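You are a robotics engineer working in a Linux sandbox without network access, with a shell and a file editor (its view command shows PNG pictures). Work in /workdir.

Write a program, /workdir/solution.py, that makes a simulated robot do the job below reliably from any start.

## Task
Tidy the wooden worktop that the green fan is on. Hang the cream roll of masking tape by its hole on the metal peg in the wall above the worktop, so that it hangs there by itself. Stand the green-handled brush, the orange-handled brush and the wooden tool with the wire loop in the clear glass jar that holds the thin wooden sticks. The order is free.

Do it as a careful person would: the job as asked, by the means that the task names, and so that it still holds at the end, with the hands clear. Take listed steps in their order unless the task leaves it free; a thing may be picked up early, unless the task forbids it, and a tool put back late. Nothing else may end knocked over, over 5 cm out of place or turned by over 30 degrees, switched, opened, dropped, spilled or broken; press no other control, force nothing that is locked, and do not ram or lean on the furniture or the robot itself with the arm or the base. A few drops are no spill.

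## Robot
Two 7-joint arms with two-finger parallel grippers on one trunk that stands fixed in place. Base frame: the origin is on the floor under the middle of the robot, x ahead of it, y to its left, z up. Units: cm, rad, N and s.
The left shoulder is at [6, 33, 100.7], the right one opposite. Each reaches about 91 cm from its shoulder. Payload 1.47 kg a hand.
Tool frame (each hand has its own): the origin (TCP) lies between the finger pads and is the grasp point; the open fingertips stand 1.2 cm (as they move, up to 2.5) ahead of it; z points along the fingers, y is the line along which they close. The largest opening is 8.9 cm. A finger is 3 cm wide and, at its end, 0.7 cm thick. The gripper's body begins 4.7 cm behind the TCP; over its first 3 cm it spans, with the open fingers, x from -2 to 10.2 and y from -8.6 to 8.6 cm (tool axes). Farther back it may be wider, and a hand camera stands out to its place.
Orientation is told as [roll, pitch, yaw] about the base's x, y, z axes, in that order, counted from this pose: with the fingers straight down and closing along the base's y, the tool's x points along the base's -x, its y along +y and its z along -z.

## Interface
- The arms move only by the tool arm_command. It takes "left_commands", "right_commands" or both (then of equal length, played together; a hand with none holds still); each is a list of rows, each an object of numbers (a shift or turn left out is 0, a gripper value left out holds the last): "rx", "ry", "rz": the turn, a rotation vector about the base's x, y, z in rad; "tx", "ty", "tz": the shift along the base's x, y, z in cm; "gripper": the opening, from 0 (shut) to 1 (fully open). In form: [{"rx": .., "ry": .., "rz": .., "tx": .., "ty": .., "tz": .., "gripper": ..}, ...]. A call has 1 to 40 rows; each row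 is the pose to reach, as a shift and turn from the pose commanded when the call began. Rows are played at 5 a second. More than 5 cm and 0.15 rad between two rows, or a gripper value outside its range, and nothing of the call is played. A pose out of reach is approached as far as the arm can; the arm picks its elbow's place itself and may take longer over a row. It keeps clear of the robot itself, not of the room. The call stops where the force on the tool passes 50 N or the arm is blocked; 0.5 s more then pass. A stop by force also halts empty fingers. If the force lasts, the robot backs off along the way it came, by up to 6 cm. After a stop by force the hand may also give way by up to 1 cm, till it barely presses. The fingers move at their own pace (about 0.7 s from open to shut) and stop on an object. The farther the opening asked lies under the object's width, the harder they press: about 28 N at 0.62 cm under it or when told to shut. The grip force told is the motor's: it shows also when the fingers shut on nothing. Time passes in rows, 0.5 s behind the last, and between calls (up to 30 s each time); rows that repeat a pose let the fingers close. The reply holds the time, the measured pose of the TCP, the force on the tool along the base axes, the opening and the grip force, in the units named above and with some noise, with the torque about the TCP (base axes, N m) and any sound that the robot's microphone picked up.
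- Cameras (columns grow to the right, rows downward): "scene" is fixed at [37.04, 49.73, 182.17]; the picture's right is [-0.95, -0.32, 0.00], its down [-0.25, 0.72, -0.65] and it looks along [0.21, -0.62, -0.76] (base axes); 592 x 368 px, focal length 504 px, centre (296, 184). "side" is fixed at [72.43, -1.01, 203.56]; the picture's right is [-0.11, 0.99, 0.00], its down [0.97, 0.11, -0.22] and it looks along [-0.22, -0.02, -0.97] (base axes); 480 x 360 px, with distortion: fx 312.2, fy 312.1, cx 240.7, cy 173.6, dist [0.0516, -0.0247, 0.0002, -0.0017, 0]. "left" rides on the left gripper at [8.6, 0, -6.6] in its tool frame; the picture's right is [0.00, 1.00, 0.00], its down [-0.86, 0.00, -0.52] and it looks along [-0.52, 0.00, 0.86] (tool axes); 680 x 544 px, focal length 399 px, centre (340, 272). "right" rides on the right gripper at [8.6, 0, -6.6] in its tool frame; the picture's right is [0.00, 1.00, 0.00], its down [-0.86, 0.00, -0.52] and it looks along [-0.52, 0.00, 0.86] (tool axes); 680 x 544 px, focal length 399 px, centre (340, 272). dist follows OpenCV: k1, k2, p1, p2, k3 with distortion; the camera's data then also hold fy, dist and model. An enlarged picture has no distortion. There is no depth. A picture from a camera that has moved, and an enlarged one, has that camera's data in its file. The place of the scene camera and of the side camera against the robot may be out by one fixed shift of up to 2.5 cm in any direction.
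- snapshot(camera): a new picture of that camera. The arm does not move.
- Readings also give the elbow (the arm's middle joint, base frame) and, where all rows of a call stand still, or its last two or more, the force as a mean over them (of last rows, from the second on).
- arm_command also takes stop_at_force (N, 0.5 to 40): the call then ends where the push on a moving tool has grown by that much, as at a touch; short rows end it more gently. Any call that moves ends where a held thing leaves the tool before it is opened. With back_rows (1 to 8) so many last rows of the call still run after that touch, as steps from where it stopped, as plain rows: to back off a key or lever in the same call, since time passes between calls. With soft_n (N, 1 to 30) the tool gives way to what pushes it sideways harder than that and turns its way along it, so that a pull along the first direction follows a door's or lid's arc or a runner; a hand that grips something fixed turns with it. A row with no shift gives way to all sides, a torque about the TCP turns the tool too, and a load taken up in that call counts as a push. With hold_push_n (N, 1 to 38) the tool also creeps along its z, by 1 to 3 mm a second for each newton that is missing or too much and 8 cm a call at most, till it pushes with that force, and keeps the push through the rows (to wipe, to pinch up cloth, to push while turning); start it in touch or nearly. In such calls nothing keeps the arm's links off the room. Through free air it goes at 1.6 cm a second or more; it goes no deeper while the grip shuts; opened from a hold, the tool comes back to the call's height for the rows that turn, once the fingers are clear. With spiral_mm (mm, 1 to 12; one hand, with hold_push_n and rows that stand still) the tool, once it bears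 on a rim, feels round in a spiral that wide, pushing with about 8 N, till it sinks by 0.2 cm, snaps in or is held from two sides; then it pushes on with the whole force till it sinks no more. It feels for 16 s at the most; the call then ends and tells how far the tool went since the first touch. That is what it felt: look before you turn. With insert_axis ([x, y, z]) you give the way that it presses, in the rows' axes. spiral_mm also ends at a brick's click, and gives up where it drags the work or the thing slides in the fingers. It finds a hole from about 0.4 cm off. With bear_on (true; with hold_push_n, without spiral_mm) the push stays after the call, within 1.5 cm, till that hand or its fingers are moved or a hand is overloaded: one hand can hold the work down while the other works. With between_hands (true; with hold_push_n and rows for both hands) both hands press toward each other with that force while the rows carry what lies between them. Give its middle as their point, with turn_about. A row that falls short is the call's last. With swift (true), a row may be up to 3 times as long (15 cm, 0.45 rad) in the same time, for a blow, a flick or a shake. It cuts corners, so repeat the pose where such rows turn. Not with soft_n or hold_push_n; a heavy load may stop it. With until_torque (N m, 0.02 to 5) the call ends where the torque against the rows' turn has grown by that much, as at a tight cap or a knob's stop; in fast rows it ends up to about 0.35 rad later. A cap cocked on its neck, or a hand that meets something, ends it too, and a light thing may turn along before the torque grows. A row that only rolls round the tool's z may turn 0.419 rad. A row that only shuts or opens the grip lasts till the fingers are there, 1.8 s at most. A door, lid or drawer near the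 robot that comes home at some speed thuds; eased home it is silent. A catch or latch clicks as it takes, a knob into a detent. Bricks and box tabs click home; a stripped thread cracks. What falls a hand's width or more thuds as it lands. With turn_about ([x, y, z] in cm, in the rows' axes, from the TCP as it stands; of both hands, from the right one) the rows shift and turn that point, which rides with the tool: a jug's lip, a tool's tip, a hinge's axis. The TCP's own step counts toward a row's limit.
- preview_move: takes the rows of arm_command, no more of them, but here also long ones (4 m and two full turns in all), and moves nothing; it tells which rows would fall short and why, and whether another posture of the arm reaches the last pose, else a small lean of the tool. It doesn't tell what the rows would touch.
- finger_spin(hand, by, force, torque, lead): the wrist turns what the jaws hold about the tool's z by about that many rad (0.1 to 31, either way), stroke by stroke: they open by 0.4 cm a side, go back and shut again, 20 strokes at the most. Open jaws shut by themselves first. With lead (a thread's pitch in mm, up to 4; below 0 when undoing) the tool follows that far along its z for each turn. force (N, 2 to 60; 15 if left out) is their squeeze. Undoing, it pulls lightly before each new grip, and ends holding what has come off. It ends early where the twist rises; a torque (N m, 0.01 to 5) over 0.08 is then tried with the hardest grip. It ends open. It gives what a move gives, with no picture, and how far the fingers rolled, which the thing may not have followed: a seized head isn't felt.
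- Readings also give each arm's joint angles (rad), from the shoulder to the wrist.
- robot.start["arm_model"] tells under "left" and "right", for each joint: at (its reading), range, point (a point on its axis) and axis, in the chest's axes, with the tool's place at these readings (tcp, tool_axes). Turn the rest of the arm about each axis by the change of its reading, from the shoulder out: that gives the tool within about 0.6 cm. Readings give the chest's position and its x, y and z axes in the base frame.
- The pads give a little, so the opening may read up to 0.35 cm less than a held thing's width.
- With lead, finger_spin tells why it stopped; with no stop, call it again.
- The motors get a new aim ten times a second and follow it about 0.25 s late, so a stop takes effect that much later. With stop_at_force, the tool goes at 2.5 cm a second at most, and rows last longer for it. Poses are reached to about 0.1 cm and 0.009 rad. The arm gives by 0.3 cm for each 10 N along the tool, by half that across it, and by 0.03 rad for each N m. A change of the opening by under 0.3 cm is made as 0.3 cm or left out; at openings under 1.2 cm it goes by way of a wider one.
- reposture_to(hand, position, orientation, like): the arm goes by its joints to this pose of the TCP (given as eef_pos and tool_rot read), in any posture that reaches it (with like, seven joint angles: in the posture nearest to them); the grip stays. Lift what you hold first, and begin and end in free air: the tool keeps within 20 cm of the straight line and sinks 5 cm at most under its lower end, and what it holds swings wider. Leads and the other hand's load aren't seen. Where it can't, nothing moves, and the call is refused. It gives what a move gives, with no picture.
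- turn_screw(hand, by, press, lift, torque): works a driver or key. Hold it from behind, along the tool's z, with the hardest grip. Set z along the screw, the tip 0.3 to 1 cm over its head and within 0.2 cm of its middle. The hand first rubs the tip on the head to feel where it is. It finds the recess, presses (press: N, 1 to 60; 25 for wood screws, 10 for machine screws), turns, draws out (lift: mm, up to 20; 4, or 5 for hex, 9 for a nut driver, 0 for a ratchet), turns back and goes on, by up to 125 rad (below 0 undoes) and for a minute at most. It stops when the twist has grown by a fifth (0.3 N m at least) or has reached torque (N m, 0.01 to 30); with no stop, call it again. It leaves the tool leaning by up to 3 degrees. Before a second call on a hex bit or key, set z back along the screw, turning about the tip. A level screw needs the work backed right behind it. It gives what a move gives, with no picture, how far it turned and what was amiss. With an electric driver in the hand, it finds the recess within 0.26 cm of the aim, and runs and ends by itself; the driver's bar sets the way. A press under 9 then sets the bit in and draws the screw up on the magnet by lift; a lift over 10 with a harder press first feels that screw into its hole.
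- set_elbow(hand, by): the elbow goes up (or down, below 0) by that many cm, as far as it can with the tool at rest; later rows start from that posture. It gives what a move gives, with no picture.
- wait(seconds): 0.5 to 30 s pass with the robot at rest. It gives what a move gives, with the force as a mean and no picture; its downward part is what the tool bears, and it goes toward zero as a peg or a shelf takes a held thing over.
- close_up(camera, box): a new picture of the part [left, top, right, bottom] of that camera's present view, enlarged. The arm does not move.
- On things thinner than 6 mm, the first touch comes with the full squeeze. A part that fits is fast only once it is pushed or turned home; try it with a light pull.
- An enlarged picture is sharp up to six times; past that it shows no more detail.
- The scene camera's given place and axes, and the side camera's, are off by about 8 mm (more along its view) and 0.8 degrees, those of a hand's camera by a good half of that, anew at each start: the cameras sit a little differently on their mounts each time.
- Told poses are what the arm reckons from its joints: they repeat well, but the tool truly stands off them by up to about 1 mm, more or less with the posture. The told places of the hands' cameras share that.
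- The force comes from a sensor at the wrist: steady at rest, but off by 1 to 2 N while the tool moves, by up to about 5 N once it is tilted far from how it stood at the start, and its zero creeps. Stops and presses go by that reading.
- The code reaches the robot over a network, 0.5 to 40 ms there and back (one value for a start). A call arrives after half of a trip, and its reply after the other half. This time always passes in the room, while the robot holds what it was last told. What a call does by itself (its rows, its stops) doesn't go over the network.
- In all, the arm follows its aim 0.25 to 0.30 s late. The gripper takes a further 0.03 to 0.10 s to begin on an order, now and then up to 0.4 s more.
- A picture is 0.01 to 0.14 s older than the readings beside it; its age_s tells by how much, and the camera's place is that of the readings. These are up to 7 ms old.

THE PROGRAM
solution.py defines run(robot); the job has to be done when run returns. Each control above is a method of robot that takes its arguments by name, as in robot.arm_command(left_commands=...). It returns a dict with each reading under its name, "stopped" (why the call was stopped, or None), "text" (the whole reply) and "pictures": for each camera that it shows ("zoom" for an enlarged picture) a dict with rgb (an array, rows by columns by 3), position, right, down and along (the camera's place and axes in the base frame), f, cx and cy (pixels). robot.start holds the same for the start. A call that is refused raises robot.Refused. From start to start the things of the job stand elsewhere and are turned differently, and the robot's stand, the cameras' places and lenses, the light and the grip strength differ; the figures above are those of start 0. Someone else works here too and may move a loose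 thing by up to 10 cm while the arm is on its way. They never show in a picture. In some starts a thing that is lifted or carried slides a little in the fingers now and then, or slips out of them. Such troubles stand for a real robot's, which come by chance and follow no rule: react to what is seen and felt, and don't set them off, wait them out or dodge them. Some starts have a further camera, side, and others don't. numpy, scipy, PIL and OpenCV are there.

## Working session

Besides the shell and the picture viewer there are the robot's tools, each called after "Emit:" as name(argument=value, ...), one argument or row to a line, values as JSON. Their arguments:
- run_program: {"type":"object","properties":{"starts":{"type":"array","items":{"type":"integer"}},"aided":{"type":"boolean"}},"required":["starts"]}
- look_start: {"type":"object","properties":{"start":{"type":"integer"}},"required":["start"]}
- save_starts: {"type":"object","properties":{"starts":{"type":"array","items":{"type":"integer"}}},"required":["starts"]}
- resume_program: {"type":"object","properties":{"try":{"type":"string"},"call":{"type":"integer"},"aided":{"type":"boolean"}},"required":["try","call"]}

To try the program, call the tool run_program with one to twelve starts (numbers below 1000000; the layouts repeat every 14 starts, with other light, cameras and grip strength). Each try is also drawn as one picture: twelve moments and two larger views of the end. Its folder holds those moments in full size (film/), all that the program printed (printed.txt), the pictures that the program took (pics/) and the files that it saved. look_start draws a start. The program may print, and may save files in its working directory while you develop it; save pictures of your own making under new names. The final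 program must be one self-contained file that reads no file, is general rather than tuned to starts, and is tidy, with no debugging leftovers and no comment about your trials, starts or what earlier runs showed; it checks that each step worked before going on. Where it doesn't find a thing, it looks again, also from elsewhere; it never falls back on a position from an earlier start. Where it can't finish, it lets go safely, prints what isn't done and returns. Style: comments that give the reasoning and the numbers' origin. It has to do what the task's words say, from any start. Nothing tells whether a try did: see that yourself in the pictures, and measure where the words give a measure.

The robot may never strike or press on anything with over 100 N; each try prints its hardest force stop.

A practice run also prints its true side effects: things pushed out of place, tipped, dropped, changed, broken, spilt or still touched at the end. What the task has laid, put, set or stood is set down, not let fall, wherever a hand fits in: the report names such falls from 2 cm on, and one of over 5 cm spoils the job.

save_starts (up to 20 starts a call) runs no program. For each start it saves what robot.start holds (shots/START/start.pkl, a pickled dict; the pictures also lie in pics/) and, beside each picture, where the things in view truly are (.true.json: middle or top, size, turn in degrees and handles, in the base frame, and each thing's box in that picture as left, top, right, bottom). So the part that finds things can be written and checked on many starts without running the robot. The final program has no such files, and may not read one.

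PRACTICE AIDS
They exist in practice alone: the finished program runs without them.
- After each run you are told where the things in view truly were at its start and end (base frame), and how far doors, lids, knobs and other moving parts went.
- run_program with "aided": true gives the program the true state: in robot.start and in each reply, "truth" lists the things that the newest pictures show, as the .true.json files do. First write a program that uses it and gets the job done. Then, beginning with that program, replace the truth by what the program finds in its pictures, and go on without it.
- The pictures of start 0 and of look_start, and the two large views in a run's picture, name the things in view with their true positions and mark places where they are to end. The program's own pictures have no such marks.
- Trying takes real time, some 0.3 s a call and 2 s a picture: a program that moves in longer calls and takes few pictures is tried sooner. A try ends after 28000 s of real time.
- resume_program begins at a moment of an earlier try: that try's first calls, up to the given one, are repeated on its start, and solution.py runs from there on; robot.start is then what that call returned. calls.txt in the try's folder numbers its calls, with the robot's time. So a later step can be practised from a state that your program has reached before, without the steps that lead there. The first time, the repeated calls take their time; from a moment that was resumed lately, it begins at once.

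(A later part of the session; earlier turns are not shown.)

```bash
cd /workdir && cat runs/010_start22/log.txt | cut -c1-200
```

```text
   27 c20 v6 survey: roll=[53.8,-21.9,87.04] jar=[49.8,-40.9,87.04] js=0.35 wire=[39.55,-16.8,87.49] gree=[44.15,4.17,87.33] oran=[25.58,-2.87,87.33]
   59 c33 v10 peg: peg=[85.04,5.08,127.01] miss=0.00 s=[0.47,0.73]
   72 c38 v11 roll look: roll=[53.85,-21.95,87.04] s=0.69
   75 c40 v12 roll look: roll=[53.85,-21.95,87.04] s=0.43
   77 c41 v12 roll grip: w=0.84
   79 c43 v13    truth in hand roll: at=[-0.08,-4.34,1.88] yaw=-88.00 tilt=0
   79 c43 v13 roll held: s=0.42 xz=[-0.27,1.94] tip=-1.21 k=0.90 w=0.84 j=[0.94,-0.04,-0.76,2.16,-0.03,1.0,0.98]
   87 c47 v14    truth in hand roll: at=[-0.09,-4.37,1.8] yaw=-89.00 tilt=89
   87 c47 v14 roll held: s=0.44 xz=[-0.24,2.12] tip=-0.97 k=0.91 w=0.84 j=[1.0,0.34,-0.56,1.44,-1.66,0.46,1.88]
   99 c50 v14 roll lowered: by=[-0.04,-0.05,2.65] touched=True F=[-1.3,-2.1,0.2] w=0.84 j=[0.77,0.66,-0.52,1.07,-1.47,0.33,1.79]
  110 c56 v14 reposture: was=[1.33,-0.5,-0.61,1.63,-0.42,1.54,0.32] now=[0.32,-0.36,0.01,1.65,0.0,1.45,-0.01]
  120 c60 v15    truth moved roll: to=[81.7,5.0,123.5] by=[8.3,0.1,-2.7] yaw=-84.00 tilt=85
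  120 c60 v15 roll hangs: s=0.78 at=[-2.43,-0.19,0.38,-0.04]
  130 c64 v16 jar top: jar=[49.8,-40.95,87.04] s=0.58
  130 c65 v17 sides: best=[[100.0,269.0],[90.0,282.0],[110.0,296.0],[80.0,299.0]]
  132 c67 v17 grasp: tool=wire loop tool s=5.50 jar=False ang=[-97.82,-0.0,0.0] op=2.42 room=5.44
  140 c70 v18 tool look: s=0.70 foot=[39.62,-16.59,87.49] yaw=-81.40
  147 c73 v18 touch: dz=-0.05
  147 c74 v19 tool look: s=0.74 foot=[39.58,-16.62,87.49] yaw=-80.50
  150 c76 v19 tool grip: w=0.87
  170 c83 v19 laid: foot=[57.93,-18.59,87.49] yaw=154.82
  172 c85 v19 grasp: tool=wire loop tool s=8.80 jar=True ang=[-48.59,55.0,0.0] op=2.25 room=3.73
  181 c88 v20    truth moved loop: to=[52.6,-16.0,87.4] by=[12.1,6.5,0.0] yaw=155.00 tilt=1
  181 c88 v20 tool look: s=0.83 foot=[57.88,-18.48,87.49] yaw=153.82
  188 c91 v20 touch: dz=-0.05
  188 c92 v21 tool look: s=0.74 foot=[57.97,-18.54,87.49] yaw=154.49
  191 c94 v21 tool grip: w=0.71
  193 c96 v22    truth in hand loop: at=[0.55,0.05,4.71] yaw=153.00 tilt=3
  193 c96 v22 tool held: s=0.61 slid=-0.52 pivot=6.42 aside=0.08 s0=0.32 w=0.71
  202 c100 v23    truth in hand loop: at=[0.54,0.09,4.94] yaw=-81.00 tilt=45
  202 c100 v23 jar spy: side=100.00 d=[-6.4,-5.0,0.0] s=0.24
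  202 c101 v24    truth in hand loop: at=[0.54,0.09,4.94] yaw=-81.00 tilt=45
  202 c101 v24 tool held: s=0.71 slid=-0.89 pivot=9.52 aside=0.05 s0=0.66 w=0.71
  206 c103 v25    truth in hand loop: at=[0.65,0.06,4.93] yaw=-97.00 tilt=86
  206 c103 v25 tool held: s=0.57 slid=-0.18 pivot=-19.03 aside=-0.01 s0=0.33 w=0.71
  213 c105 v25 inserted: touched=False foot=[-0.31,1.76,3.39] depth=8.16 F=[0.0,0.1,-0.7]
  213 c106 v26    truth in hand loop: at=[0.63,0.11,4.86] yaw=-89.00 tilt=86
  224 c112 v27    truth moved loop: to=[50.9,-40.8,93.0] by=[1.2,-1.2,-3.1] yaw=-78.00 tilt=78
  224 c112 v27 jar top: jar=[49.85,-40.95,87.04] s=0.48
  224 c113 v28 sides: best=[[110.0,325.0],[100.0,350.0],[120.0,368.0],[90.0,426.0]]
  226 c115 v28 grasp: tool=green brush s=8.50 jar=False ang=[-27.94,-0.0,0.0] op=2.18 room=2.90
  232 c117 v29 tool look: s=0.86 foot=[43.82,4.08,87.33] yaw=11.84
  238 c120 v29 touch: dz=-0.06
  238 c121 v30 tool look: s=0.86 foot=[43.82,4.07,87.33] yaw=11.96
  242 c123 v30 tool grip: w=0.65
  260 c130 v30 laid: foot=[60.01,-19.57,87.33] yaw=154.82
  262 c132 v30 grasp: tool=green brush s=12.70 jar=True ang=[-50.11,55.0,0.0] op=2.15 room=3.21
  272 c135 v31    truth moved green: to=[52.7,-16.1,87.3] by=[0.9,-21.8,0.0] yaw=-25.00 tilt=1
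  272 c135 v31 tool look: s=0.88 foot=[60.1,-19.42,87.33] yaw=155.09
  279 c138 v31 touch: dz=-0.06
  279 c139 v32 tool look: s=0.85 foot=[60.1,-19.44,87.33] yaw=155.06
  282 c141 v32 tool grip: w=0.59
  284 c143 v33    truth in hand green: at=[1.42,0.13,6.02] yaw=-26.00 tilt=1
  284 c143 v33 tool held: s=0.67 slid=-0.37 pivot=1.84 aside=0.04 s0=0.62 w=0.59
  294 c147 v34    truth in hand green: at=[1.39,0.09,6.05] yaw=109.00 tilt=46
  294 c147 v34 jar spy: side=110.00 d=[-0.15,0.3,0.0] s=0.26
  294 c148 v35    truth in hand green: at=[1.39,0.09,6.05] yaw=109.00 tilt=46
  294 c148 v35 tool held: s=0.72 slid=-0.17 pivot=0.65 aside=0.14 s0=0.32 w=0.59
  297 c150 v36    truth in hand green: at=[1.41,0.03,6.06] yaw=96.00 tilt=87
  297 c150 v36 tool held: s=0.64 slid=-0.15 pivot=5.41 aside=0.05 s0=0.46 w=0.59
  307 c152 v36 inserted: touched=True foot=[-0.57,1.76,0.37] depth=11.40 F=[-0.2,-0.7,-0.6]
  307 c153 v37    truth in hand green: at=[1.39,0.04,6.0] yaw=101.00 tilt=87
  319 c160 v38    truth moved green: to=[50.3,-41.5,95.0] by=[0.8,-1.8,-0.5] yaw=108.00 tilt=68
  319 c160 v38 jar top: jar=[49.85,-40.95,87.04] s=0.43
  319 c161 v39 sides: best=[[20.0,599.0],[30.0,602.0],[10.0,605.0],[130.0,616.0]]
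  320 c163 v39 grasp: tool=orange brush s=12.70 jar=True ang=[98.78,55.0,0.0] op=2.15 room=2.81
  328 c166 v40    truth moved green: to=[51.9,-41.4,94.9] by=[1.6,0.1,-0.1] yaw=96.00 tilt=66
  328 c166 v40    truth moved jar: to=[51.5,-40.7,92.3] by=[1.7,0.3,0.0] yaw=-97.00 tilt=0
  328 c166 v40    truth moved loop: to=[52.5,-40.6,93.0] by=[1.5,0.1,0.0] yaw=-86.00 tilt=76
  328 c166 v40 tool look: s=0.85 foot=[25.56,-2.93,87.33] yaw=-46.55
  334 c169 v40 touch: dz=-0.07
  334 c170 v41    truth moved green: to=[52.5,-41.7,94.9] by=[0.6,-0.3,0.0] yaw=93.00 tilt=66
  334 c170 v41    truth moved jar: to=[52.1,-40.9,92.3] by=[0.6,-0.2,0.0] yaw=-98.00 tilt=0
  334 c170 v41    truth moved loop: to=[53.2,-40.9,93.0] by=[0.7,-0.3,0.0] yaw=-88.00 tilt=75
  334 c170 v41 tool look: s=0.83 foot=[25.54,-2.91,87.33] yaw=-46.42
  338 c172 v41 tool grip: w=0.59
  340 c174 v42    truth in hand orange: at=[1.31,0.04,6.02] yaw=134.00 tilt=1
  340 c174 v42 tool held: s=0.68 slid=-0.25 pivot=1.46 aside=0.04 s0=0.66 w=0.59
  347 c178 v43    truth in hand orange: at=[1.3,-0.06,6.07] yaw=20.00 tilt=46
  347 c178 v43 jar spy: side=20.00 d=[2.4,0.1,0.0] s=0.33
  347 c179 v44    truth in hand orange: at=[1.3,-0.06,6.07] yaw=20.00 tilt=46
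  347 c179 v44 tool held: s=0.69 slid=0.12 pivot=-0.55 aside=-0.08 s0=0.61 w=0.59
  350 c181 v45    truth in hand orange: at=[1.31,-0.06,5.95] yaw=23.00 tilt=87
  350 c181 v45 tool held: s=0.67 slid=4.51 pivot=-13.11 aside=-0.03 s0=0.51 w=0.59
  359 c183 v45 inserted: touched=True foot=[1.71,0.63,0.33] depth=11.40 F=[0.9,1.1,0.5]
  359 c184 v46    truth in hand green: at=[2.47,1.61,5.99] yaw=93.00 tilt=66
  359 c184 v46    truth in hand orange: at=[1.31,-0.03,5.99] yaw=22.00 tilt=87
  359 c184 v46    truth in hand loop: at=[4.25,1.09,7.14] yaw=-89.00 tilt=75
  364 c187 v46 PRINT TROUBLE the arm fell short of its pose: 
  364 c187 v46 end: real=387.08
```

```bash
cd /workdir && ls && wc -l src/*.py && cat src/p1_geometry.py src/p3_hand.py
```

```text
dev
pics
runs
shots
solution.py
src
start0
  146 src/p1_geometry.py
   63 src/p2a_calib.py
  139 src/p2b_worktop.py
  100 src/p2c_tools.py
   74 src/p2d_round.py
  188 src/p3_hand.py
  158 src/p4_scene.py
  143 src/p5_roll.py
  236 src/p6_stand.py
   23 src/p7_run.py
 1270 total
import collections
import functools
import itertools

import cv2
import numpy as np
from scipy import ndimage
from scipy.optimize import least_squares, minimize
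from scipy.spatial import ConvexHull
from scipy.spatial.transform import Rotation

# ---------------------------------------------------------------------------
# Geometry. Lengths are in cm; a pose is (position, 3x3 matrix of the tool's axes).
# ---------------------------------------------------------------------------

UP = np.array([0.0, 0.0, 1.0])
FINGERS_DOWN = np.diag([-1.0, 1.0, -1.0])    # the tool's axes at roll = pitch = yaw = 0
FULL_OPENING = 8.9
CAMERA_AT = np.array([8.6, 0.0, -6.6])       # the hand camera in the tool frame
CAMERA_AXES = np.array([[0.0, -0.855, -0.518], [1.0, 0.0, 0.0], [0.0, -0.518, 0.855]])


def unit(v):
    return np.asarray(v, float) / np.linalg.norm(v)


def heading(angle):
    """Level unit vector(s) at this angle from the base's x."""
    return np.stack([np.cos(angle), np.sin(angle), np.zeros_like(angle)], -1)


def bearing(v):
    return np.arctan2(v[1], v[0])


def wrap(angle):
    return (angle + np.pi) % (2 * np.pi) - np.pi


def turn(vector):
    return Rotation.from_rotvec(vector).as_matrix()


def turn_between(a, b):
    """Rotation vector, in base axes, that takes the axes a to the axes b."""
    return Rotation.from_matrix(b @ a.T).as_rotvec()


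def axes(z, x):
    """Right-handed axes with this z, and x as near to the given one as can be."""
    z = unit(z)
    x = unit(x - z * np.dot(x, z))
    return np.column_stack([x, np.cross(z, x), z])


def camera_pose(eye, target, side):
    """Tool pose that aims the hand camera from eye at target, the camera on that side of the hand."""
    along = unit(target - eye)
    down = -axes(along, side)[:, 0]
    tool = Rotation.from_matrix(np.column_stack([np.cross(down, along), down, along]) @ CAMERA_AXES.T).as_matrix()
    return eye - tool @ CAMERA_AT, tool


def fingertip(opening):
    """How far the fingertips stand ahead of the TCP. They swing on 5.5 cm links, which gives the
    stated 1.2 cm when fully open and 2.55 cm when nearly shut."""
    return np.sqrt(5.5 ** 2 - (opening / 2 - 0.82) ** 2) - 2.94


def finger_parts(opening):
    """Corners of the convex parts of both fingers, in the tool frame (measured in side views)."""
    half, tip = opening / 2, fingertip(opening)
    swing = np.arcsin((half - 0.82) / 5.5) + 0.48
    elbow = (3.5 + 5.3 * np.sin(swing), -9.1 + 5.3 * np.cos(swing))
    outlines = [  # half width along x, outline in y and z
        (1.5, [(half, tip), (half + 0.7, tip), (half + 0.7, tip - 4.1), (half, tip - 4.1)]),              # pad
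        (0.9, [(half, tip - 0.6), (half + 1.4, tip - 0.6), (half + 1.4, tip - 4.1), (half, tip - 4.1)]),  # rib
        (1.5, [(half + 0.1, tip - 3.9), (half + 1.9, tip - 3.9), (2.7, -7.6), (1.3, -7.6)]),              # inner link
        (0.7, [(half + 1.9, tip - 4.2), elbow, (5.0, -7.6), (half + 0.5, tip - 5.2)]),                    # outer link
    ]
    return [np.array([(x, side * y, z) for x in (-width, width) for y, z in outline])
            for side in (-1, 1) for width, outline in outlines]


class View:
    """One picture of the hand camera, and the geometry to go between pixels and the base frame."""

    def __init__(self, picture, tool_pose, opening, mount):
        self.rgb = np.ascontiguousarray(picture["rgb"])
        self.f, self.centre = picture["f"], np.array([picture["cx"], picture["cy"]]) - 0.5
        self.told_eye = np.array(picture["position"], float)
        self.told_axes = np.column_stack([picture["right"], picture["down"], picture["along"]])
        self.tool_pose, self.opening = tool_pose, opening
        self.set_mount(mount)

    def set_mount(self, mount):
        """mount: how the camera truly sits against its told place (turn and shift, camera axes)."""
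        self.axes = self.told_axes @ turn(mount[:3])
        self.eye = self.told_eye + self.told_axes @ mount[3:]

    def project(self, points):
        seen = (np.asarray(points) - self.eye) @ self.axes
        return self.centre + self.f * seen[..., :2] / np.maximum(seen[..., 2:], 1e-3)

    def rays(self, pixels):
        flat = (np.asarray(pixels, float) - self.centre) / self.f
        rays = np.concatenate([flat, np.ones_like(flat[..., :1])], -1) @ self.axes.T
        return rays / np.linalg.norm(rays, axis=-1, keepdims=True)

    def on_level(self, pixels, z):
        rays = self.rays(pixels)
        return self.eye + rays * (z - self.eye[2]) / np.minimum(rays[..., 2:], -1e-3)

    def sample(self, image, points, outside=0.0):
        """Values of an image of this view's size where the points show."""
        pixels = self.project(points).astype(np.float32)
        count = pixels[..., 0].size
        # remap takes at most 32767 rows and columns, so the points are laid out 1024 to a row.
        sheet = np.resize(pixels, (-(-count // 1024), 1024, 2))
        values = cv2.remap(np.asarray(image, np.float32), sheet, None, cv2.INTER_LINEAR, borderValue=(outside,) * 4)
        return values.reshape((-1,) + image.shape[2:])[:count].reshape(pixels.shape[:-1] + image.shape[2:])

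    def unhidden(self, margin=5):
        """1 where the fingers do not hide the room, with a margin in pixels."""
        position, tool = self.tool_pose
        mask = np.ones(self.rgb.shape[:2], np.uint8)
        for part in finger_parts(self.opening):
            cv2.fillConvexPoly(mask, cv2.convexHull(self.project(position + part @ tool.T).astype(np.int32)), 0)
        return cv2.erode(mask, np.ones((2 * margin + 1,) * 2, np.uint8))


def grid(centre, reach, step, z):
    """Level square of points round a centre: rows run along y, columns along x."""
    steps = np.arange(-round(reach / step), round(reach / step) + 1) * step
    x, y = np.meshgrid(centre[0] + steps, centre[1] + steps)
    return np.stack([x, y, np.full_like(x, z)], -1)


def meet(eye_a, rays_a, eye_b, rays_b):
    """Where pairs of rays pass closest, and by how much they miss each other there."""
    cos = np.sum(rays_a * rays_b, -1, keepdims=True)
    along_a, along_b = (rays_a @ (eye_b - eye_a))[..., None], (rays_b @ (eye_b - eye_a))[..., None]
    spread = np.maximum(1 - cos ** 2, 1e-9)
    a = eye_a + rays_a * (along_a - cos * along_b) / spread
    b = eye_b + rays_b * (cos * along_a - along_b) / spread
    return (a + b) / 2, np.linalg.norm(a - b, axis=-1)


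# ---------------------------------------------------------------------------
# The right arm: its shape, its reach, and moves that keep clear of the obstacles.
# ---------------------------------------------------------------------------

SHOULDER = np.array([6.0, -33.0, 100.7])
# From the arm model: the wrist joint lies 24.7 behind the TCP and 7.6 to the side, 64.9 at most from the shoulder.
WRIST_BACK, WRIST_ASIDE, STRETCH = 24.7, 7.6, 64.9
PAD_HALF_WIDTH = 1.5
HAND_PARTS = [
    block((-2.0, -5.1, -15), (2.9, 5.1, -4.7)), cylinder((0, 0, -8), (0, 0, -8), 3.9),      # body and flange
    block((-6.0, -1.7, -11.7), (-3.0, 1.7, -8)),                                            # cable box
    block((7.2, -1.4, -9.2), (10.2, 1.4, -5.8)), block((2.9, -1.0, -13), (8.5, 1.0, -8.5)),     # camera and stalk
]


class Trouble(Exception):
    """A step did not work; the message says what was seen or felt."""


def hand_axes(yaw, pitch=0.0, roll=0.0):
    """Tool axes with the camera on the side that yaw points to; pitch swings the fingers from down to that side."""
    return Rotation.from_euler("ZXY", (yaw, roll, -pitch)).as_matrix() @ np.diag([1.0, -1.0, -1.0])


def hand_angles(pose):
    """Yaw, pitch and roll as above, but with yaw counted from the arm's own direction. The last joint
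    ends just short of half a turn either way from there, so a move must not pass through half a turn."""
    yaw, roll, pitch = Rotation.from_matrix(pose[1] @ np.diag([1.0, -1.0, -1.0])).as_euler("ZXY")
    return np.array([wrap(yaw - bearing(pose[0] - SHOULDER)), -pitch, roll])


def between(start, goal, stride=3.0):
    """Poses along the straight way, about stride cm and 0.035 rad per cm of stride apart."""
    first, last = hand_angles(start), hand_angles(goal)
    swing = np.linalg.norm(last - first) + abs(bearing(goal[0] - SHOULDER) - bearing(start[0] - SHOULDER))
    count = int(max(np.linalg.norm(goal[0] - start[0]), swing / 0.035) / stride) + 1
    poses = []
    for share in np.arange(1, count + 1) / count:
        position, (yaw, pitch, roll) = start[0] + share * (goal[0] - start[0]), first + share * (last - first)
        poses.append((position, hand_axes(yaw + bearing(position - SHOULDER), pitch, roll)))
    return poses


def shifted(pose, shift):
    return pose[0] + shift, pose[1]


def wrist(pose):
    behind = pose[0] - WRIST_BACK * pose[1][:, 2]
    return behind + WRIST_ASIDE * axes(pose[1][:, 2], SHOULDER - behind)[:, 0]


def stretch(pose):
    return np.linalg.norm(wrist(pose) - SHOULDER)


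def drawn_in(poses, most):
    """The poses, each drawn toward the shoulder as far as it would stretch the arm by more than most."""
    return [shifted(pose, max(stretch(pose) - most, 0) * unit(SHOULDER - wrist(pose))) for pose in poses]


def reachable(pose, spare=0.8):
    """Neither stretched out nor folded up (under 20 cm), and short of the last joint's end."""
    return 20 < stretch(pose) < STRETCH - spare and abs(hand_angles(pose)[0]) < 2.85


@functools.lru_cache
def hand_points(opening):
    """Points about 0.7 cm apart on the edges and diagonals of the hand's parts, in the tool frame."""
    points = np.concatenate([np.linspace(a, b, int(np.linalg.norm(b - a) / 0.7) + 2)
                             for part in finger_parts(opening) + HAND_PARTS
                             for a, b in part[ConvexHull(part).simplices[:, [[0, 1], [1, 2], [2, 0]]].reshape(-1, 2)]])
    return points[np.unique(np.round(points / 0.6), axis=0, return_index=True)[1]]


def clearance(pose, opening, solids, load=()):
    """Least distance of hand, load (points in the tool frame), wrist and forearm from the solids."""
    points = pose[0] + np.vstack([hand_points(round(opening, 1)), *load]) @ pose[1].T
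    # Wrist and forearm are 5.5 cm balls; the forearm is taken at its lowest, straight toward the shoulder.
    joint = wrist(pose)
    balls = np.vstack([pose[0] - np.outer((19, 24.7), pose[1][:, 2]),
                       joint + np.outer((0, 6, 12), unit(SHOULDER - joint))])
    return min((min(solid.clearance(points), solid.clearance(balls) - 5.5) for solid in solids), default=np.inf)


def route(start, goal, opening, solids, load=()):
    """The shortest of a few ways from start to goal that stay in reach and clear of the solids: straight
    out of any tight place, across with 1.2 cm to spare, and straight in. None if there is none."""
    def clear(poses, least):
        return all(reachable(p, 0.3) and clearance(p, opening, solids, load) > least for p in poses)

    def ways_out(pose):
        room = clearance(pose, opening, solids, load)
        inward = unit((SHOULDER - pose[0]) * (1, 1, 0))
        ways = [(0, pose)]
        for direction in (UP, -pose[1][:, 2], unit(UP + 0.5 * inward), unit(UP + 2 * inward)):
            last = pose
            for length in (3, 6, 10, 15, 20, 26):
                out = shifted(pose, length * direction)
                if not clear(between(last, out, 1.5), min(room, 1.2) - 0.15):
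                    break
                ways.append((length, last := out))
        return [(length, p) for length, p in ways if clearance(p, opening, solids, load) > 1.2]

    pairs = sorted(itertools.product(ways_out(start), ways_out(goal)), key=lambda pair: pair[0][0] + pair[1][0])
    for (_, out), (_, back_in) in pairs:
        across = drawn_in(between(out, back_in), max(STRETCH - 1.5, stretch(out), stretch(back_in)))
        if clear(across[len(across) // 2::4] + across, 1.2):     # the middle first: it fails soonest
            return between(start, out, 2.0) + across + between(back_in, goal, 2.0)
    return None


class Hand:
    """The right hand and its camera."""

    def __init__(self, robot):
        self.robot, self.reading, self.mount = robot, robot.start, np.zeros(6)

    @property
    def pose(self):
        tool = Rotation.from_euler("xyz", self.reading["right_tool_rot"]).as_matrix() @ FINGERS_DOWN
        return np.array(self.reading["right_eef_pos"], float), tool

    @property
    def opening(self):
        return self.reading["right_gripper_width"]

    def rows(self, poses):
        (position, tool), turned, rows = self.pose, np.zeros(3), []
        for place, frame in poses:
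            short = turn_between(tool, frame)
            # Past half a turn, the same turn is told the long way round, so that the rows run on smoothly.
            long = short * (1 - 2 * np.pi / max(np.linalg.norm(short), 1e-9))
            turned = long if short @ turned < -1 else short
            rows.append(dict(zip(("tx", "ty", "tz", "rx", "ry", "rz"), map(float, (*place - position, *turned)))))
        return rows

    def play(self, poses, **options):
        """Pass through the poses and settle at the last. Returns why the robot stopped early, or None."""
        poses = poses + poses[-1:] * 2
        for first in range(0, len(poses), 24):      # 24 rows turn by less than half a turn
            self.reading = self.robot.arm_command(right_commands=self.rows(poses[first:first + 24]), **options)
            if self.reading["stopped"]:
                return self.reading["stopped"]
        position, tool = self.pose
        if np.linalg.norm(position - poses[-1][0]) > 0.6 or np.linalg.norm(turn_between(tool, poses[-1][1])) > 0.05:
            raise Trouble("the arm fell short of its pose")
        return None

    def follow(self, poses):
        stopped = self.play(poses)
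        if stopped:
            raise Trouble(stopped)

    def go(self, goal, stride=2.0):
        self.follow(between(self.pose, goal, stride))

    def feel(self, goal, force, stride=0.15):
        """Creep toward the goal; True if something was touched on the way. force is above the sensor's 2 N drift."""
        return self.play(between(self.pose, goal, stride), stop_at_force=force) is not None

    def can_follow(self, poses):
        sparse = poses[::-1][::max(3, len(poses) // 30)][::-1]
        return not any("fall short" in key for key in self.robot.preview_move(right_commands=self.rows(sparse)))

    def reposture(self, joints):
        """Take the posture nearest to these joint angles, with the hand where it is."""
        try:
            self.reading = self.robot.reposture_to(hand="right", position=self.reading["right_eef_pos"],
                                                   orientation=self.reading["right_tool_rot"], like=list(map(float, joints)))
        except self.robot.Refused:
            note("reposture refused") #DEV
            pass    # the present posture serves too, with less reach

    def grip(self, opening):
        self.reading = self.robot.arm_command(right_commands=[{"gripper": opening / FULL_OPENING}] * 4)

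    def picture(self, zoom=None):
        """The hand camera's view, or its middle enlarged."""
        if zoom:
            size = np.array(self.robot.start["pictures"]["right"]["rgb"].shape[1::-1])
            box = np.concatenate([size * (1 - 1 / zoom) / 2, size * (1 + 1 / zoom) / 2]).round().astype(int).tolist()
            picture = self.robot.close_up(camera="right", box=box)["pictures"]["zoom"]
        else:
            picture = self.robot.snapshot(camera="right")["pictures"]["right"]
        return View(picture, self.pose, self.opening, self.mount)
```

```bash
cd /workdir && cat src/p4_scene.py src/p5_roll.py
```

```text
# ---------------------------------------------------------------------------
# What the robot knows of the room, and how it looks round.
# ---------------------------------------------------------------------------

LEVEL = np.eye(3)
# Camera place and aim from the worktop's middle, and the camera's side of the hand in degrees. Between
# them these views see round the fan, the drawers and the jar, and keep the fingers 30 cm up.
SURVEY = [((-22, 21, 46), (0, 7, 0), 135), ((-10, 1, 50), (-8, -1, 0), 90), ((-2, 27, 42), (6, 19, 0), 0),
          ((6, -9, 48), (2, -9, 0), 0), ((-16, -23, 44), (-8, -9, 0), 17)]


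class Scene:
    def __init__(self, hand):
        self.hand, self.top = hand, None
        self.jar = self.roll = self.peg = None      # the middles of their feet; the peg's on the wall
        self.lying = {}                             # tool: (foot, direction)

    def solids(self, *but):
        """All obstacles except the named ones."""
        if self.top is None:
            return []
        top = self.top
        wall, side = top.high[0], top.low[1]
        found = dict(top.solids)
        shapes = {"worktop": [block((-99, -199, 0), (199, 199, top.z))],
                  "wall": [block((wall, -199, 0), (199, 199, 299))],
                  "plug": [block((wall - 4.5, -199, 0), (199, 199, top.z + 20))],
                  # The next bench is cluttered and has not been looked at: keep 25 cm above it.
                  "bench": [block((top.low[0], -199, 0), (199, side - 3, top.z + 25))]}
        if self.jar is not None:
            shapes["jar"] = [cylinder(self.jar, JAR_HEIGHT * UP, JAR_RADIUS)]
            # All that a 16 cm stick can sweep above the rim, from upright to leaning right across the jar.
            shapes["sticks"] = [np.vstack([cylinder(self.jar + height * UP, 0.01 * UP, radius)
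                                           for height, radius in ((JAR_HEIGHT, JAR_RADIUS), (14.3, 4.9), (16.6, 3))])]
        if self.roll is not None:
            shapes["roll"] = [cylinder(self.roll, ROLL_WIDTH * UP, ROLL_OUTER)]
        if self.peg is not None:    # with room for the roll that is to hang there
            shapes["peg"] = [block(self.peg + (-PEG_LENGTH, -5, -9), self.peg + (0, 5, 2))]
        for tool, (foot, direction) in self.lying.items():
            shapes[tool.name] = [cylinder(foot, tool.length * direction, 0.6)]
        found.update({name: [Solid(corners) for corners in parts] for name, parts in shapes.items()})
        return [solid for name, solids in found.items() if name not in but for solid in solids]

    def way_to(self, goal, load=(), but=()):
        """Poses that lead clear of all obstacles to the goal, if there are any that the arm can follow."""
        way = route(self.hand.pose, goal, self.hand.opening, self.solids(*but), load)
        return way if way and self.hand.can_follow(way) else None

    def travel(self, goal, load=(), but=()):
        way = self.way_to(goal, load, but)
        if way is None:
            raise Trouble("no clear way for the arm")
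        self.hand.follow(way)

    def picture(self, zoom=None):
        view = self.hand.picture(zoom)
        return self.top.adopt(view) if self.top else view

    def look(self, eye, target, side, zoom=None):
        """Picture of the target from eye, or from as near to it as the arm reaches."""
        inward = unit((SHOULDER - eye) * (1, 1, 0))
        poses = [camera_pose(eye + back * inward, target, side) for back in range(0, 30, 2)]
        self.travel(next((pose for pose in poses if reachable(pose, 2.0)), poses[-1]))
        return self.picture(zoom)

    def survey_views(self, middle):
        """The survey's views. Each round stands a little elsewhere, against glare and blind spots."""
        self.rounds = getattr(self, "rounds", -1) + 1
        offset = 4.0 * heading(2.4 * self.rounds) * (self.rounds > 0)
        return [self.look(middle + eye + offset, middle + aim + offset, heading(np.radians(side)))
                for eye, aim, side in SURVEY]

    def find_worktop(self):
        """Find the worktop under the hand, measure the camera's mount on it, and map what stands there."""
        views, middle = [self.picture()], None
        for step in ((4, 10, 0), (6, -14, 0), (4, 12, 0), (-8, 8, 4)):
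            self.hand.go(shifted(self.hand.pose, np.array(step)))
            views.append(self.picture())
            middle = rough_top(*views[-2:])
            if middle is not None:
                break
        else:
            raise Trouble("the worktop was not found")
        # From where the hand starts, the things along the wall hide the rear third: 9 cm on is the middle.
        middle = middle + (9, 0, 0)
        for _ in range(3):
            views += self.survey_views(middle)
            found = calibrate(views, middle)
            if found:
                self.hand.mount, z, marks = found
                self.top = Worktop(views, z, marks)
                return views
        raise Trouble("the views of the worktop did not agree")

    def survey(self, tools, views=None):
        """Find the fixtures, the roll, the jar and these tools anew. What is not seen is forgotten."""
        top = self.top
        if views is None:
            views = self.survey_views(top.middle)
            top.find_fixtures(views)
        roll, score = find_round(views, ROLL_CIRCLES, top.middle, LEVEL, 32, top.holds)
        self.roll = roll if score > ROLL_SEEN else None
        # The roll's rings partly match the jar's circles, so its place is left out.
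        jar, score = find_round(views, JAR_CIRCLES, top.middle, LEVEL, 32, lambda places: top.holds(places) & (
            self.roll is None or np.linalg.norm(places - roll, axis=-1) > ROLL_OUTER + 2))
        self.jar = jar if score > 0.2 else None
        places = {tool: find_lying_tool(tool, views, top, top.middle, 34) for tool in tools}
        self.lying = {tool: place for tool, place in places.items() if place}
        note("survey", roll=self.roll, jar=self.jar, js=score, **{t.name[:4]: p[0] for t, p in self.lying.items()}) #DEV

    def look_at_wall(self, target, offset, zoom=None):
        """With the camera under the hand it looks ahead while the fingers still point well down. That keeps
        the wrist bent: straightened, it tends to flip over, which costs reach."""
        return self.look(target + offset, target, -UP, zoom)

    def find_peg(self):
        """Find the peg's round plate on the wall, then its depth from two enlarged views."""
        top = self.top
        wall = np.array([top.high[0], top.middle[1], top.z + 40])
        views = []
        for aside, higher in ((15, 0), (-15, 0), (10, 15), (10, -12)):
            views.append(self.look_at_wall(wall + (0, aside, higher), (-42, 17 - aside, 2 - higher)))
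            peg, score = find_round(views, PLATE_CIRCLES, wall, WALL_AXES, 38)
            if len(views) > 1 and score > PLATE_SEEN:
                break
        else:
            raise Trouble("the peg was not found")
        views = [self.look_at_wall(peg, offset, zoom=4) for offset in ((-30, -3, -7), (-30, -3, 11))]
        fits = [find_round([view], PLATE_CIRCLES, peg, WALL_AXES, 2) for view in views]
        lines = [(view.eye, unit(foot - (PLATE_THICKNESS / 2, 0, 0) - view.eye)) for view, (foot, _) in zip(views, fits)]
        middle, miss = meet(*lines[0], *lines[1])
        note("peg", peg=middle, miss=miss, s=[f[1] for f in fits]) #DEV
        if min(score for _, score in fits) < PLATE_SEEN or miss > 0.5:
            raise Trouble("the close views of the peg's plate did not agree")
        self.peg = middle + (PLATE_THICKNESS / 2, 0, 0)

    def rest(self):
        """Go to free air over the worktop, and there undo any flip of the wrist or swing of the elbow."""
        position = self.top.middle + (-10, 0, 40)
        facing = bearing(position - SHOULDER)
        self.travel((position, hand_axes(facing, 0.4)))
        self.hand.reposture([facing, -0.3, 0, 1.5, 0, 1.5, 0])

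    def look_into_jar(self):
        """Find the jar exactly, from straight above; returns an enlarged view into it."""
        for _ in range(3):
            below = self.jar
            view = self.look(below + 33 * UP, below, heading(0.0))
            jar, score = find_round([view], JAR_CIRCLES, below, LEVEL, 14, self.top.holds)
            note("jar top", jar=jar, s=score) #DEV
            if score < JAR_SEEN:
                break
            self.jar = jar
            if np.linalg.norm(jar - below) < 0.7:
                return self.picture(zoom=2.5)
        raise Trouble("the jar did not show from above")


# ---------------------------------------------------------------------------
# Hanging the roll: it is taken by its wall, one finger inside, so it stays round and its hole stays free.
# ---------------------------------------------------------------------------

ROLL_OPENING = 3.2      # 1.2 cm to spare on either side of the roll's wall
ROLL_MIDWALL = (ROLL_OUTER + ROLL_INNER) / 2
THREAD_BELOW = 1.0      # the roll's middle passes this far under the peg: 1.7 cm clear of its upturned tip


def roll_grasps(scene):
    """Fingers-down poses astride the roll's wall, roomiest first. The roll is to the hand's left, so that
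    at the peg the hand is on the shoulder's side of it; the fingertips stay 0.25 cm above the wood."""
    solids, grasps = scene.solids("worktop", "roll"), []
    for yaw in np.radians(np.arange(-150, 151, 15)):
        for pitch in np.radians((0, 15, -15)):
            tool = hand_axes(yaw, pitch)
            tip = scene.roll + ROLL_MIDWALL * tool[:, 1] + (0.25 + PAD_HALF_WIDTH * abs(np.sin(pitch))) * UP
            pose = tip - fingertip(ROLL_OPENING) * tool[:, 2], tool
            poses = [shifted(pose, rise * UP) for rise in (0, 2, 4)]
            if all(map(reachable, poses)):
                room = min(clearance(p, ROLL_OPENING, solids) for p in poses)
                if room > 0.3:
                    grasps.append((min(room, 2.5) - 0.2 * abs(yaw) - 5 * abs(pitch), pose))
    return [pose for _, pose in sorted(grasps, key=lambda grasp: -grasp[0])]


def roll_in_place(scene):
    """Look at the roll from where the hand is. False if it has moved, with its new place noted."""
    roll, score = find_round([scene.picture()], ROLL_CIRCLES, scene.roll, LEVEL, 13, scene.top.holds)
    note("roll look", roll=roll, s=score) #DEV
    if score < ROLL_SEEN:
        raise Trouble("the roll is no longer where it was seen")
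    moved, scene.roll = np.linalg.norm(roll - scene.roll), roll
    return moved < 0.4


def take_roll(scene):
    """Grip the roll and lift it a little."""
    hand = scene.hand
    hand.grip(ROLL_OPENING)
    for _ in range(5):
        ways = ((grasp, scene.way_to(shifted(grasp, 4 * UP))) for grasp in roll_grasps(scene)[:8])
        grasp, way = next((pair for pair in ways if pair[1]), (None, None))
        if way is None:
            raise Trouble("the hand cannot get at the roll")
        hand.follow(way)
        if not roll_in_place(scene):
            continue
        if not hand.feel(grasp, 3.0, 0.3) and roll_in_place(scene):
            break
        hand.go(shifted(hand.pose, 4 * UP))
    else:
        raise Trouble("the fingers did not come down astride the roll's wall")
    scene.roll = None
    hand.grip(0)
    note("roll grip", w=hand.opening) #DEV
    if not 0.4 < hand.opening < 1.4:      # the flat pad bridges the curved 0.65 cm wall
        raise Trouble("the fingers did not shut on the roll's wall")
    hand.go(shifted(hand.pose, 4 * UP))


def roll_in_hand(scene):
    """The held roll's foot and axes in the tool frame, as the camera shows them. Between the pads it can
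    slide along the fingers and tip about the line on which they close; the grip also squashes it a little."""
    match, (position, tool) = RollMatch(scene.picture()), scene.hand.pose

    def placed(x, z, tip, squash=1.0):       # x and z of its middle
        frame = np.diag([1, squash, 1]) @ turn((0, tip, 0)) @ np.diag([1.0, -1.0, -1.0])
        return np.array([x, -ROLL_MIDWALL * squash, z]) - frame[:, 2] * ROLL_WIDTH / 2, frame

    def score(values):
        foot, frame = placed(*values)
        return match(position + tool @ foot, tool @ frame)

    tried = itertools.product(np.arange(-0.8, 0.9, 0.2), np.arange(1.0, 3.6, 0.2), np.arange(-0.6, 0.61, 0.06), (0.88, 0.92, 0.96, 1))
    values, best = max((best_near(score, start, (0.1, 0.1, 0.03, 0.02)) for start in sorted(tried, key=score)[-4:]),
                       key=lambda fit: fit[1])
    note("roll held", s=best, xz=values[:2], tip=np.degrees(values[2]), k=values[3], w=scene.hand.opening, j=scene.hand.reading["right_joint angles"]) #DEV
    if best < 0.25:
        raise Trouble("the roll is not seen in the hand")
    return placed(*values[:3])


def roll_points(held):
    return [held[0] + cylinder((0, 0, 0), ROLL_WIDTH * UP, ROLL_OUTER) @ held[1].T]


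def threading_pose(peg, held):
    """Hand pose that has the peg through the held roll. The peg is near the end of the arm's reach, so the
    roll stays further off the wall, and the hand turns toward the shoulder, as far as that demands."""
    foot, frame = held
    for spare, yaw, gap in itertools.product((1.2, 0.5), np.radians((0, 5, 10)), (1.8, 2.3, 2.8)):
        tool = hand_axes(yaw, np.pi / 2 - np.arctan2(frame[0, 2], -frame[2, 2]))
        nearest = np.max((roll_points(held)[0] - foot) @ tool.T, axis=0)[0]
        pose = peg - (gap + nearest, 0, THREAD_BELOW) - tool @ foot, tool
        if reachable(pose, spare):
            return pose
    raise Trouble("the peg is out of reach")


def hang_roll(scene):
    hand = scene.hand
    take_roll(scene)
    held = roll_in_hand(scene)
    back = np.array([-PEG_LENGTH - 1.5, 0, 0])
    scene.travel(shifted(threading_pose(scene.peg, held), back), roll_points(held))
    held = roll_in_hand(scene)
    pose = threading_pose(scene.peg, held)
    hand.go(shifted(pose, back))
    if hand.feel(pose, 3.0, 0.4):
        hand.go(shifted(pose, back))
        raise Trouble("the roll met something on its way over the peg")
    # Lowered by its inner radius, the roll has to meet the peg; 1.5 cm more allows for all errors.
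    touched = hand.feel(shifted(pose, -(ROLL_INNER - PEG_RADIUS - THREAD_BELOW + 1.5) * UP), 2.5)
    note("roll lowered", by=(pose[0] - hand.pose[0]), touched=touched, F=hand.reading["right_wrist_force"], w=hand.opening, j=hand.reading["right_joint angles"]) #DEV
    if not touched:
        hand.go(pose)
        hand.go(shifted(pose, back))
        raise Trouble("the roll did not come to rest on the peg")
    hand.grip(ROLL_OPENING)
    hand.go(shifted(hand.pose, -3 * hand.pose[1][:, 2]), 0.7)
    hand.go(shifted(hand.pose, back))
    scene.rest()


def roll_hangs(scene):
    """Whether the roll shows just under the peg, with the peg through its hole."""
    centre = scene.peg - (ROLL_INNER - PEG_RADIUS) * UP
    for offset in ((-32, -4, 2), (-30, 0, 10)):
        view = scene.look_at_wall(centre, offset, zoom=2)
        match = RollMatch(view)

        def score(values):
            return match(centre + values[:3], turn(values[3] * UP) @ WALL_AXES)

        tried = itertools.product(np.arange(-5, 0.1, 0.5), np.arange(-0.8, 0.9, 0.2), np.arange(-0.6, 0.7, 0.2), (-0.3, 0, 0.3))
        values, best = best_near(score, max(np.array(list(tried)), key=score), (0.3, 0.1, 0.1, 0.1))
        note("roll hangs", s=best, at=values) #DEV
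        if best > 0.3:
            return True
    return False
```

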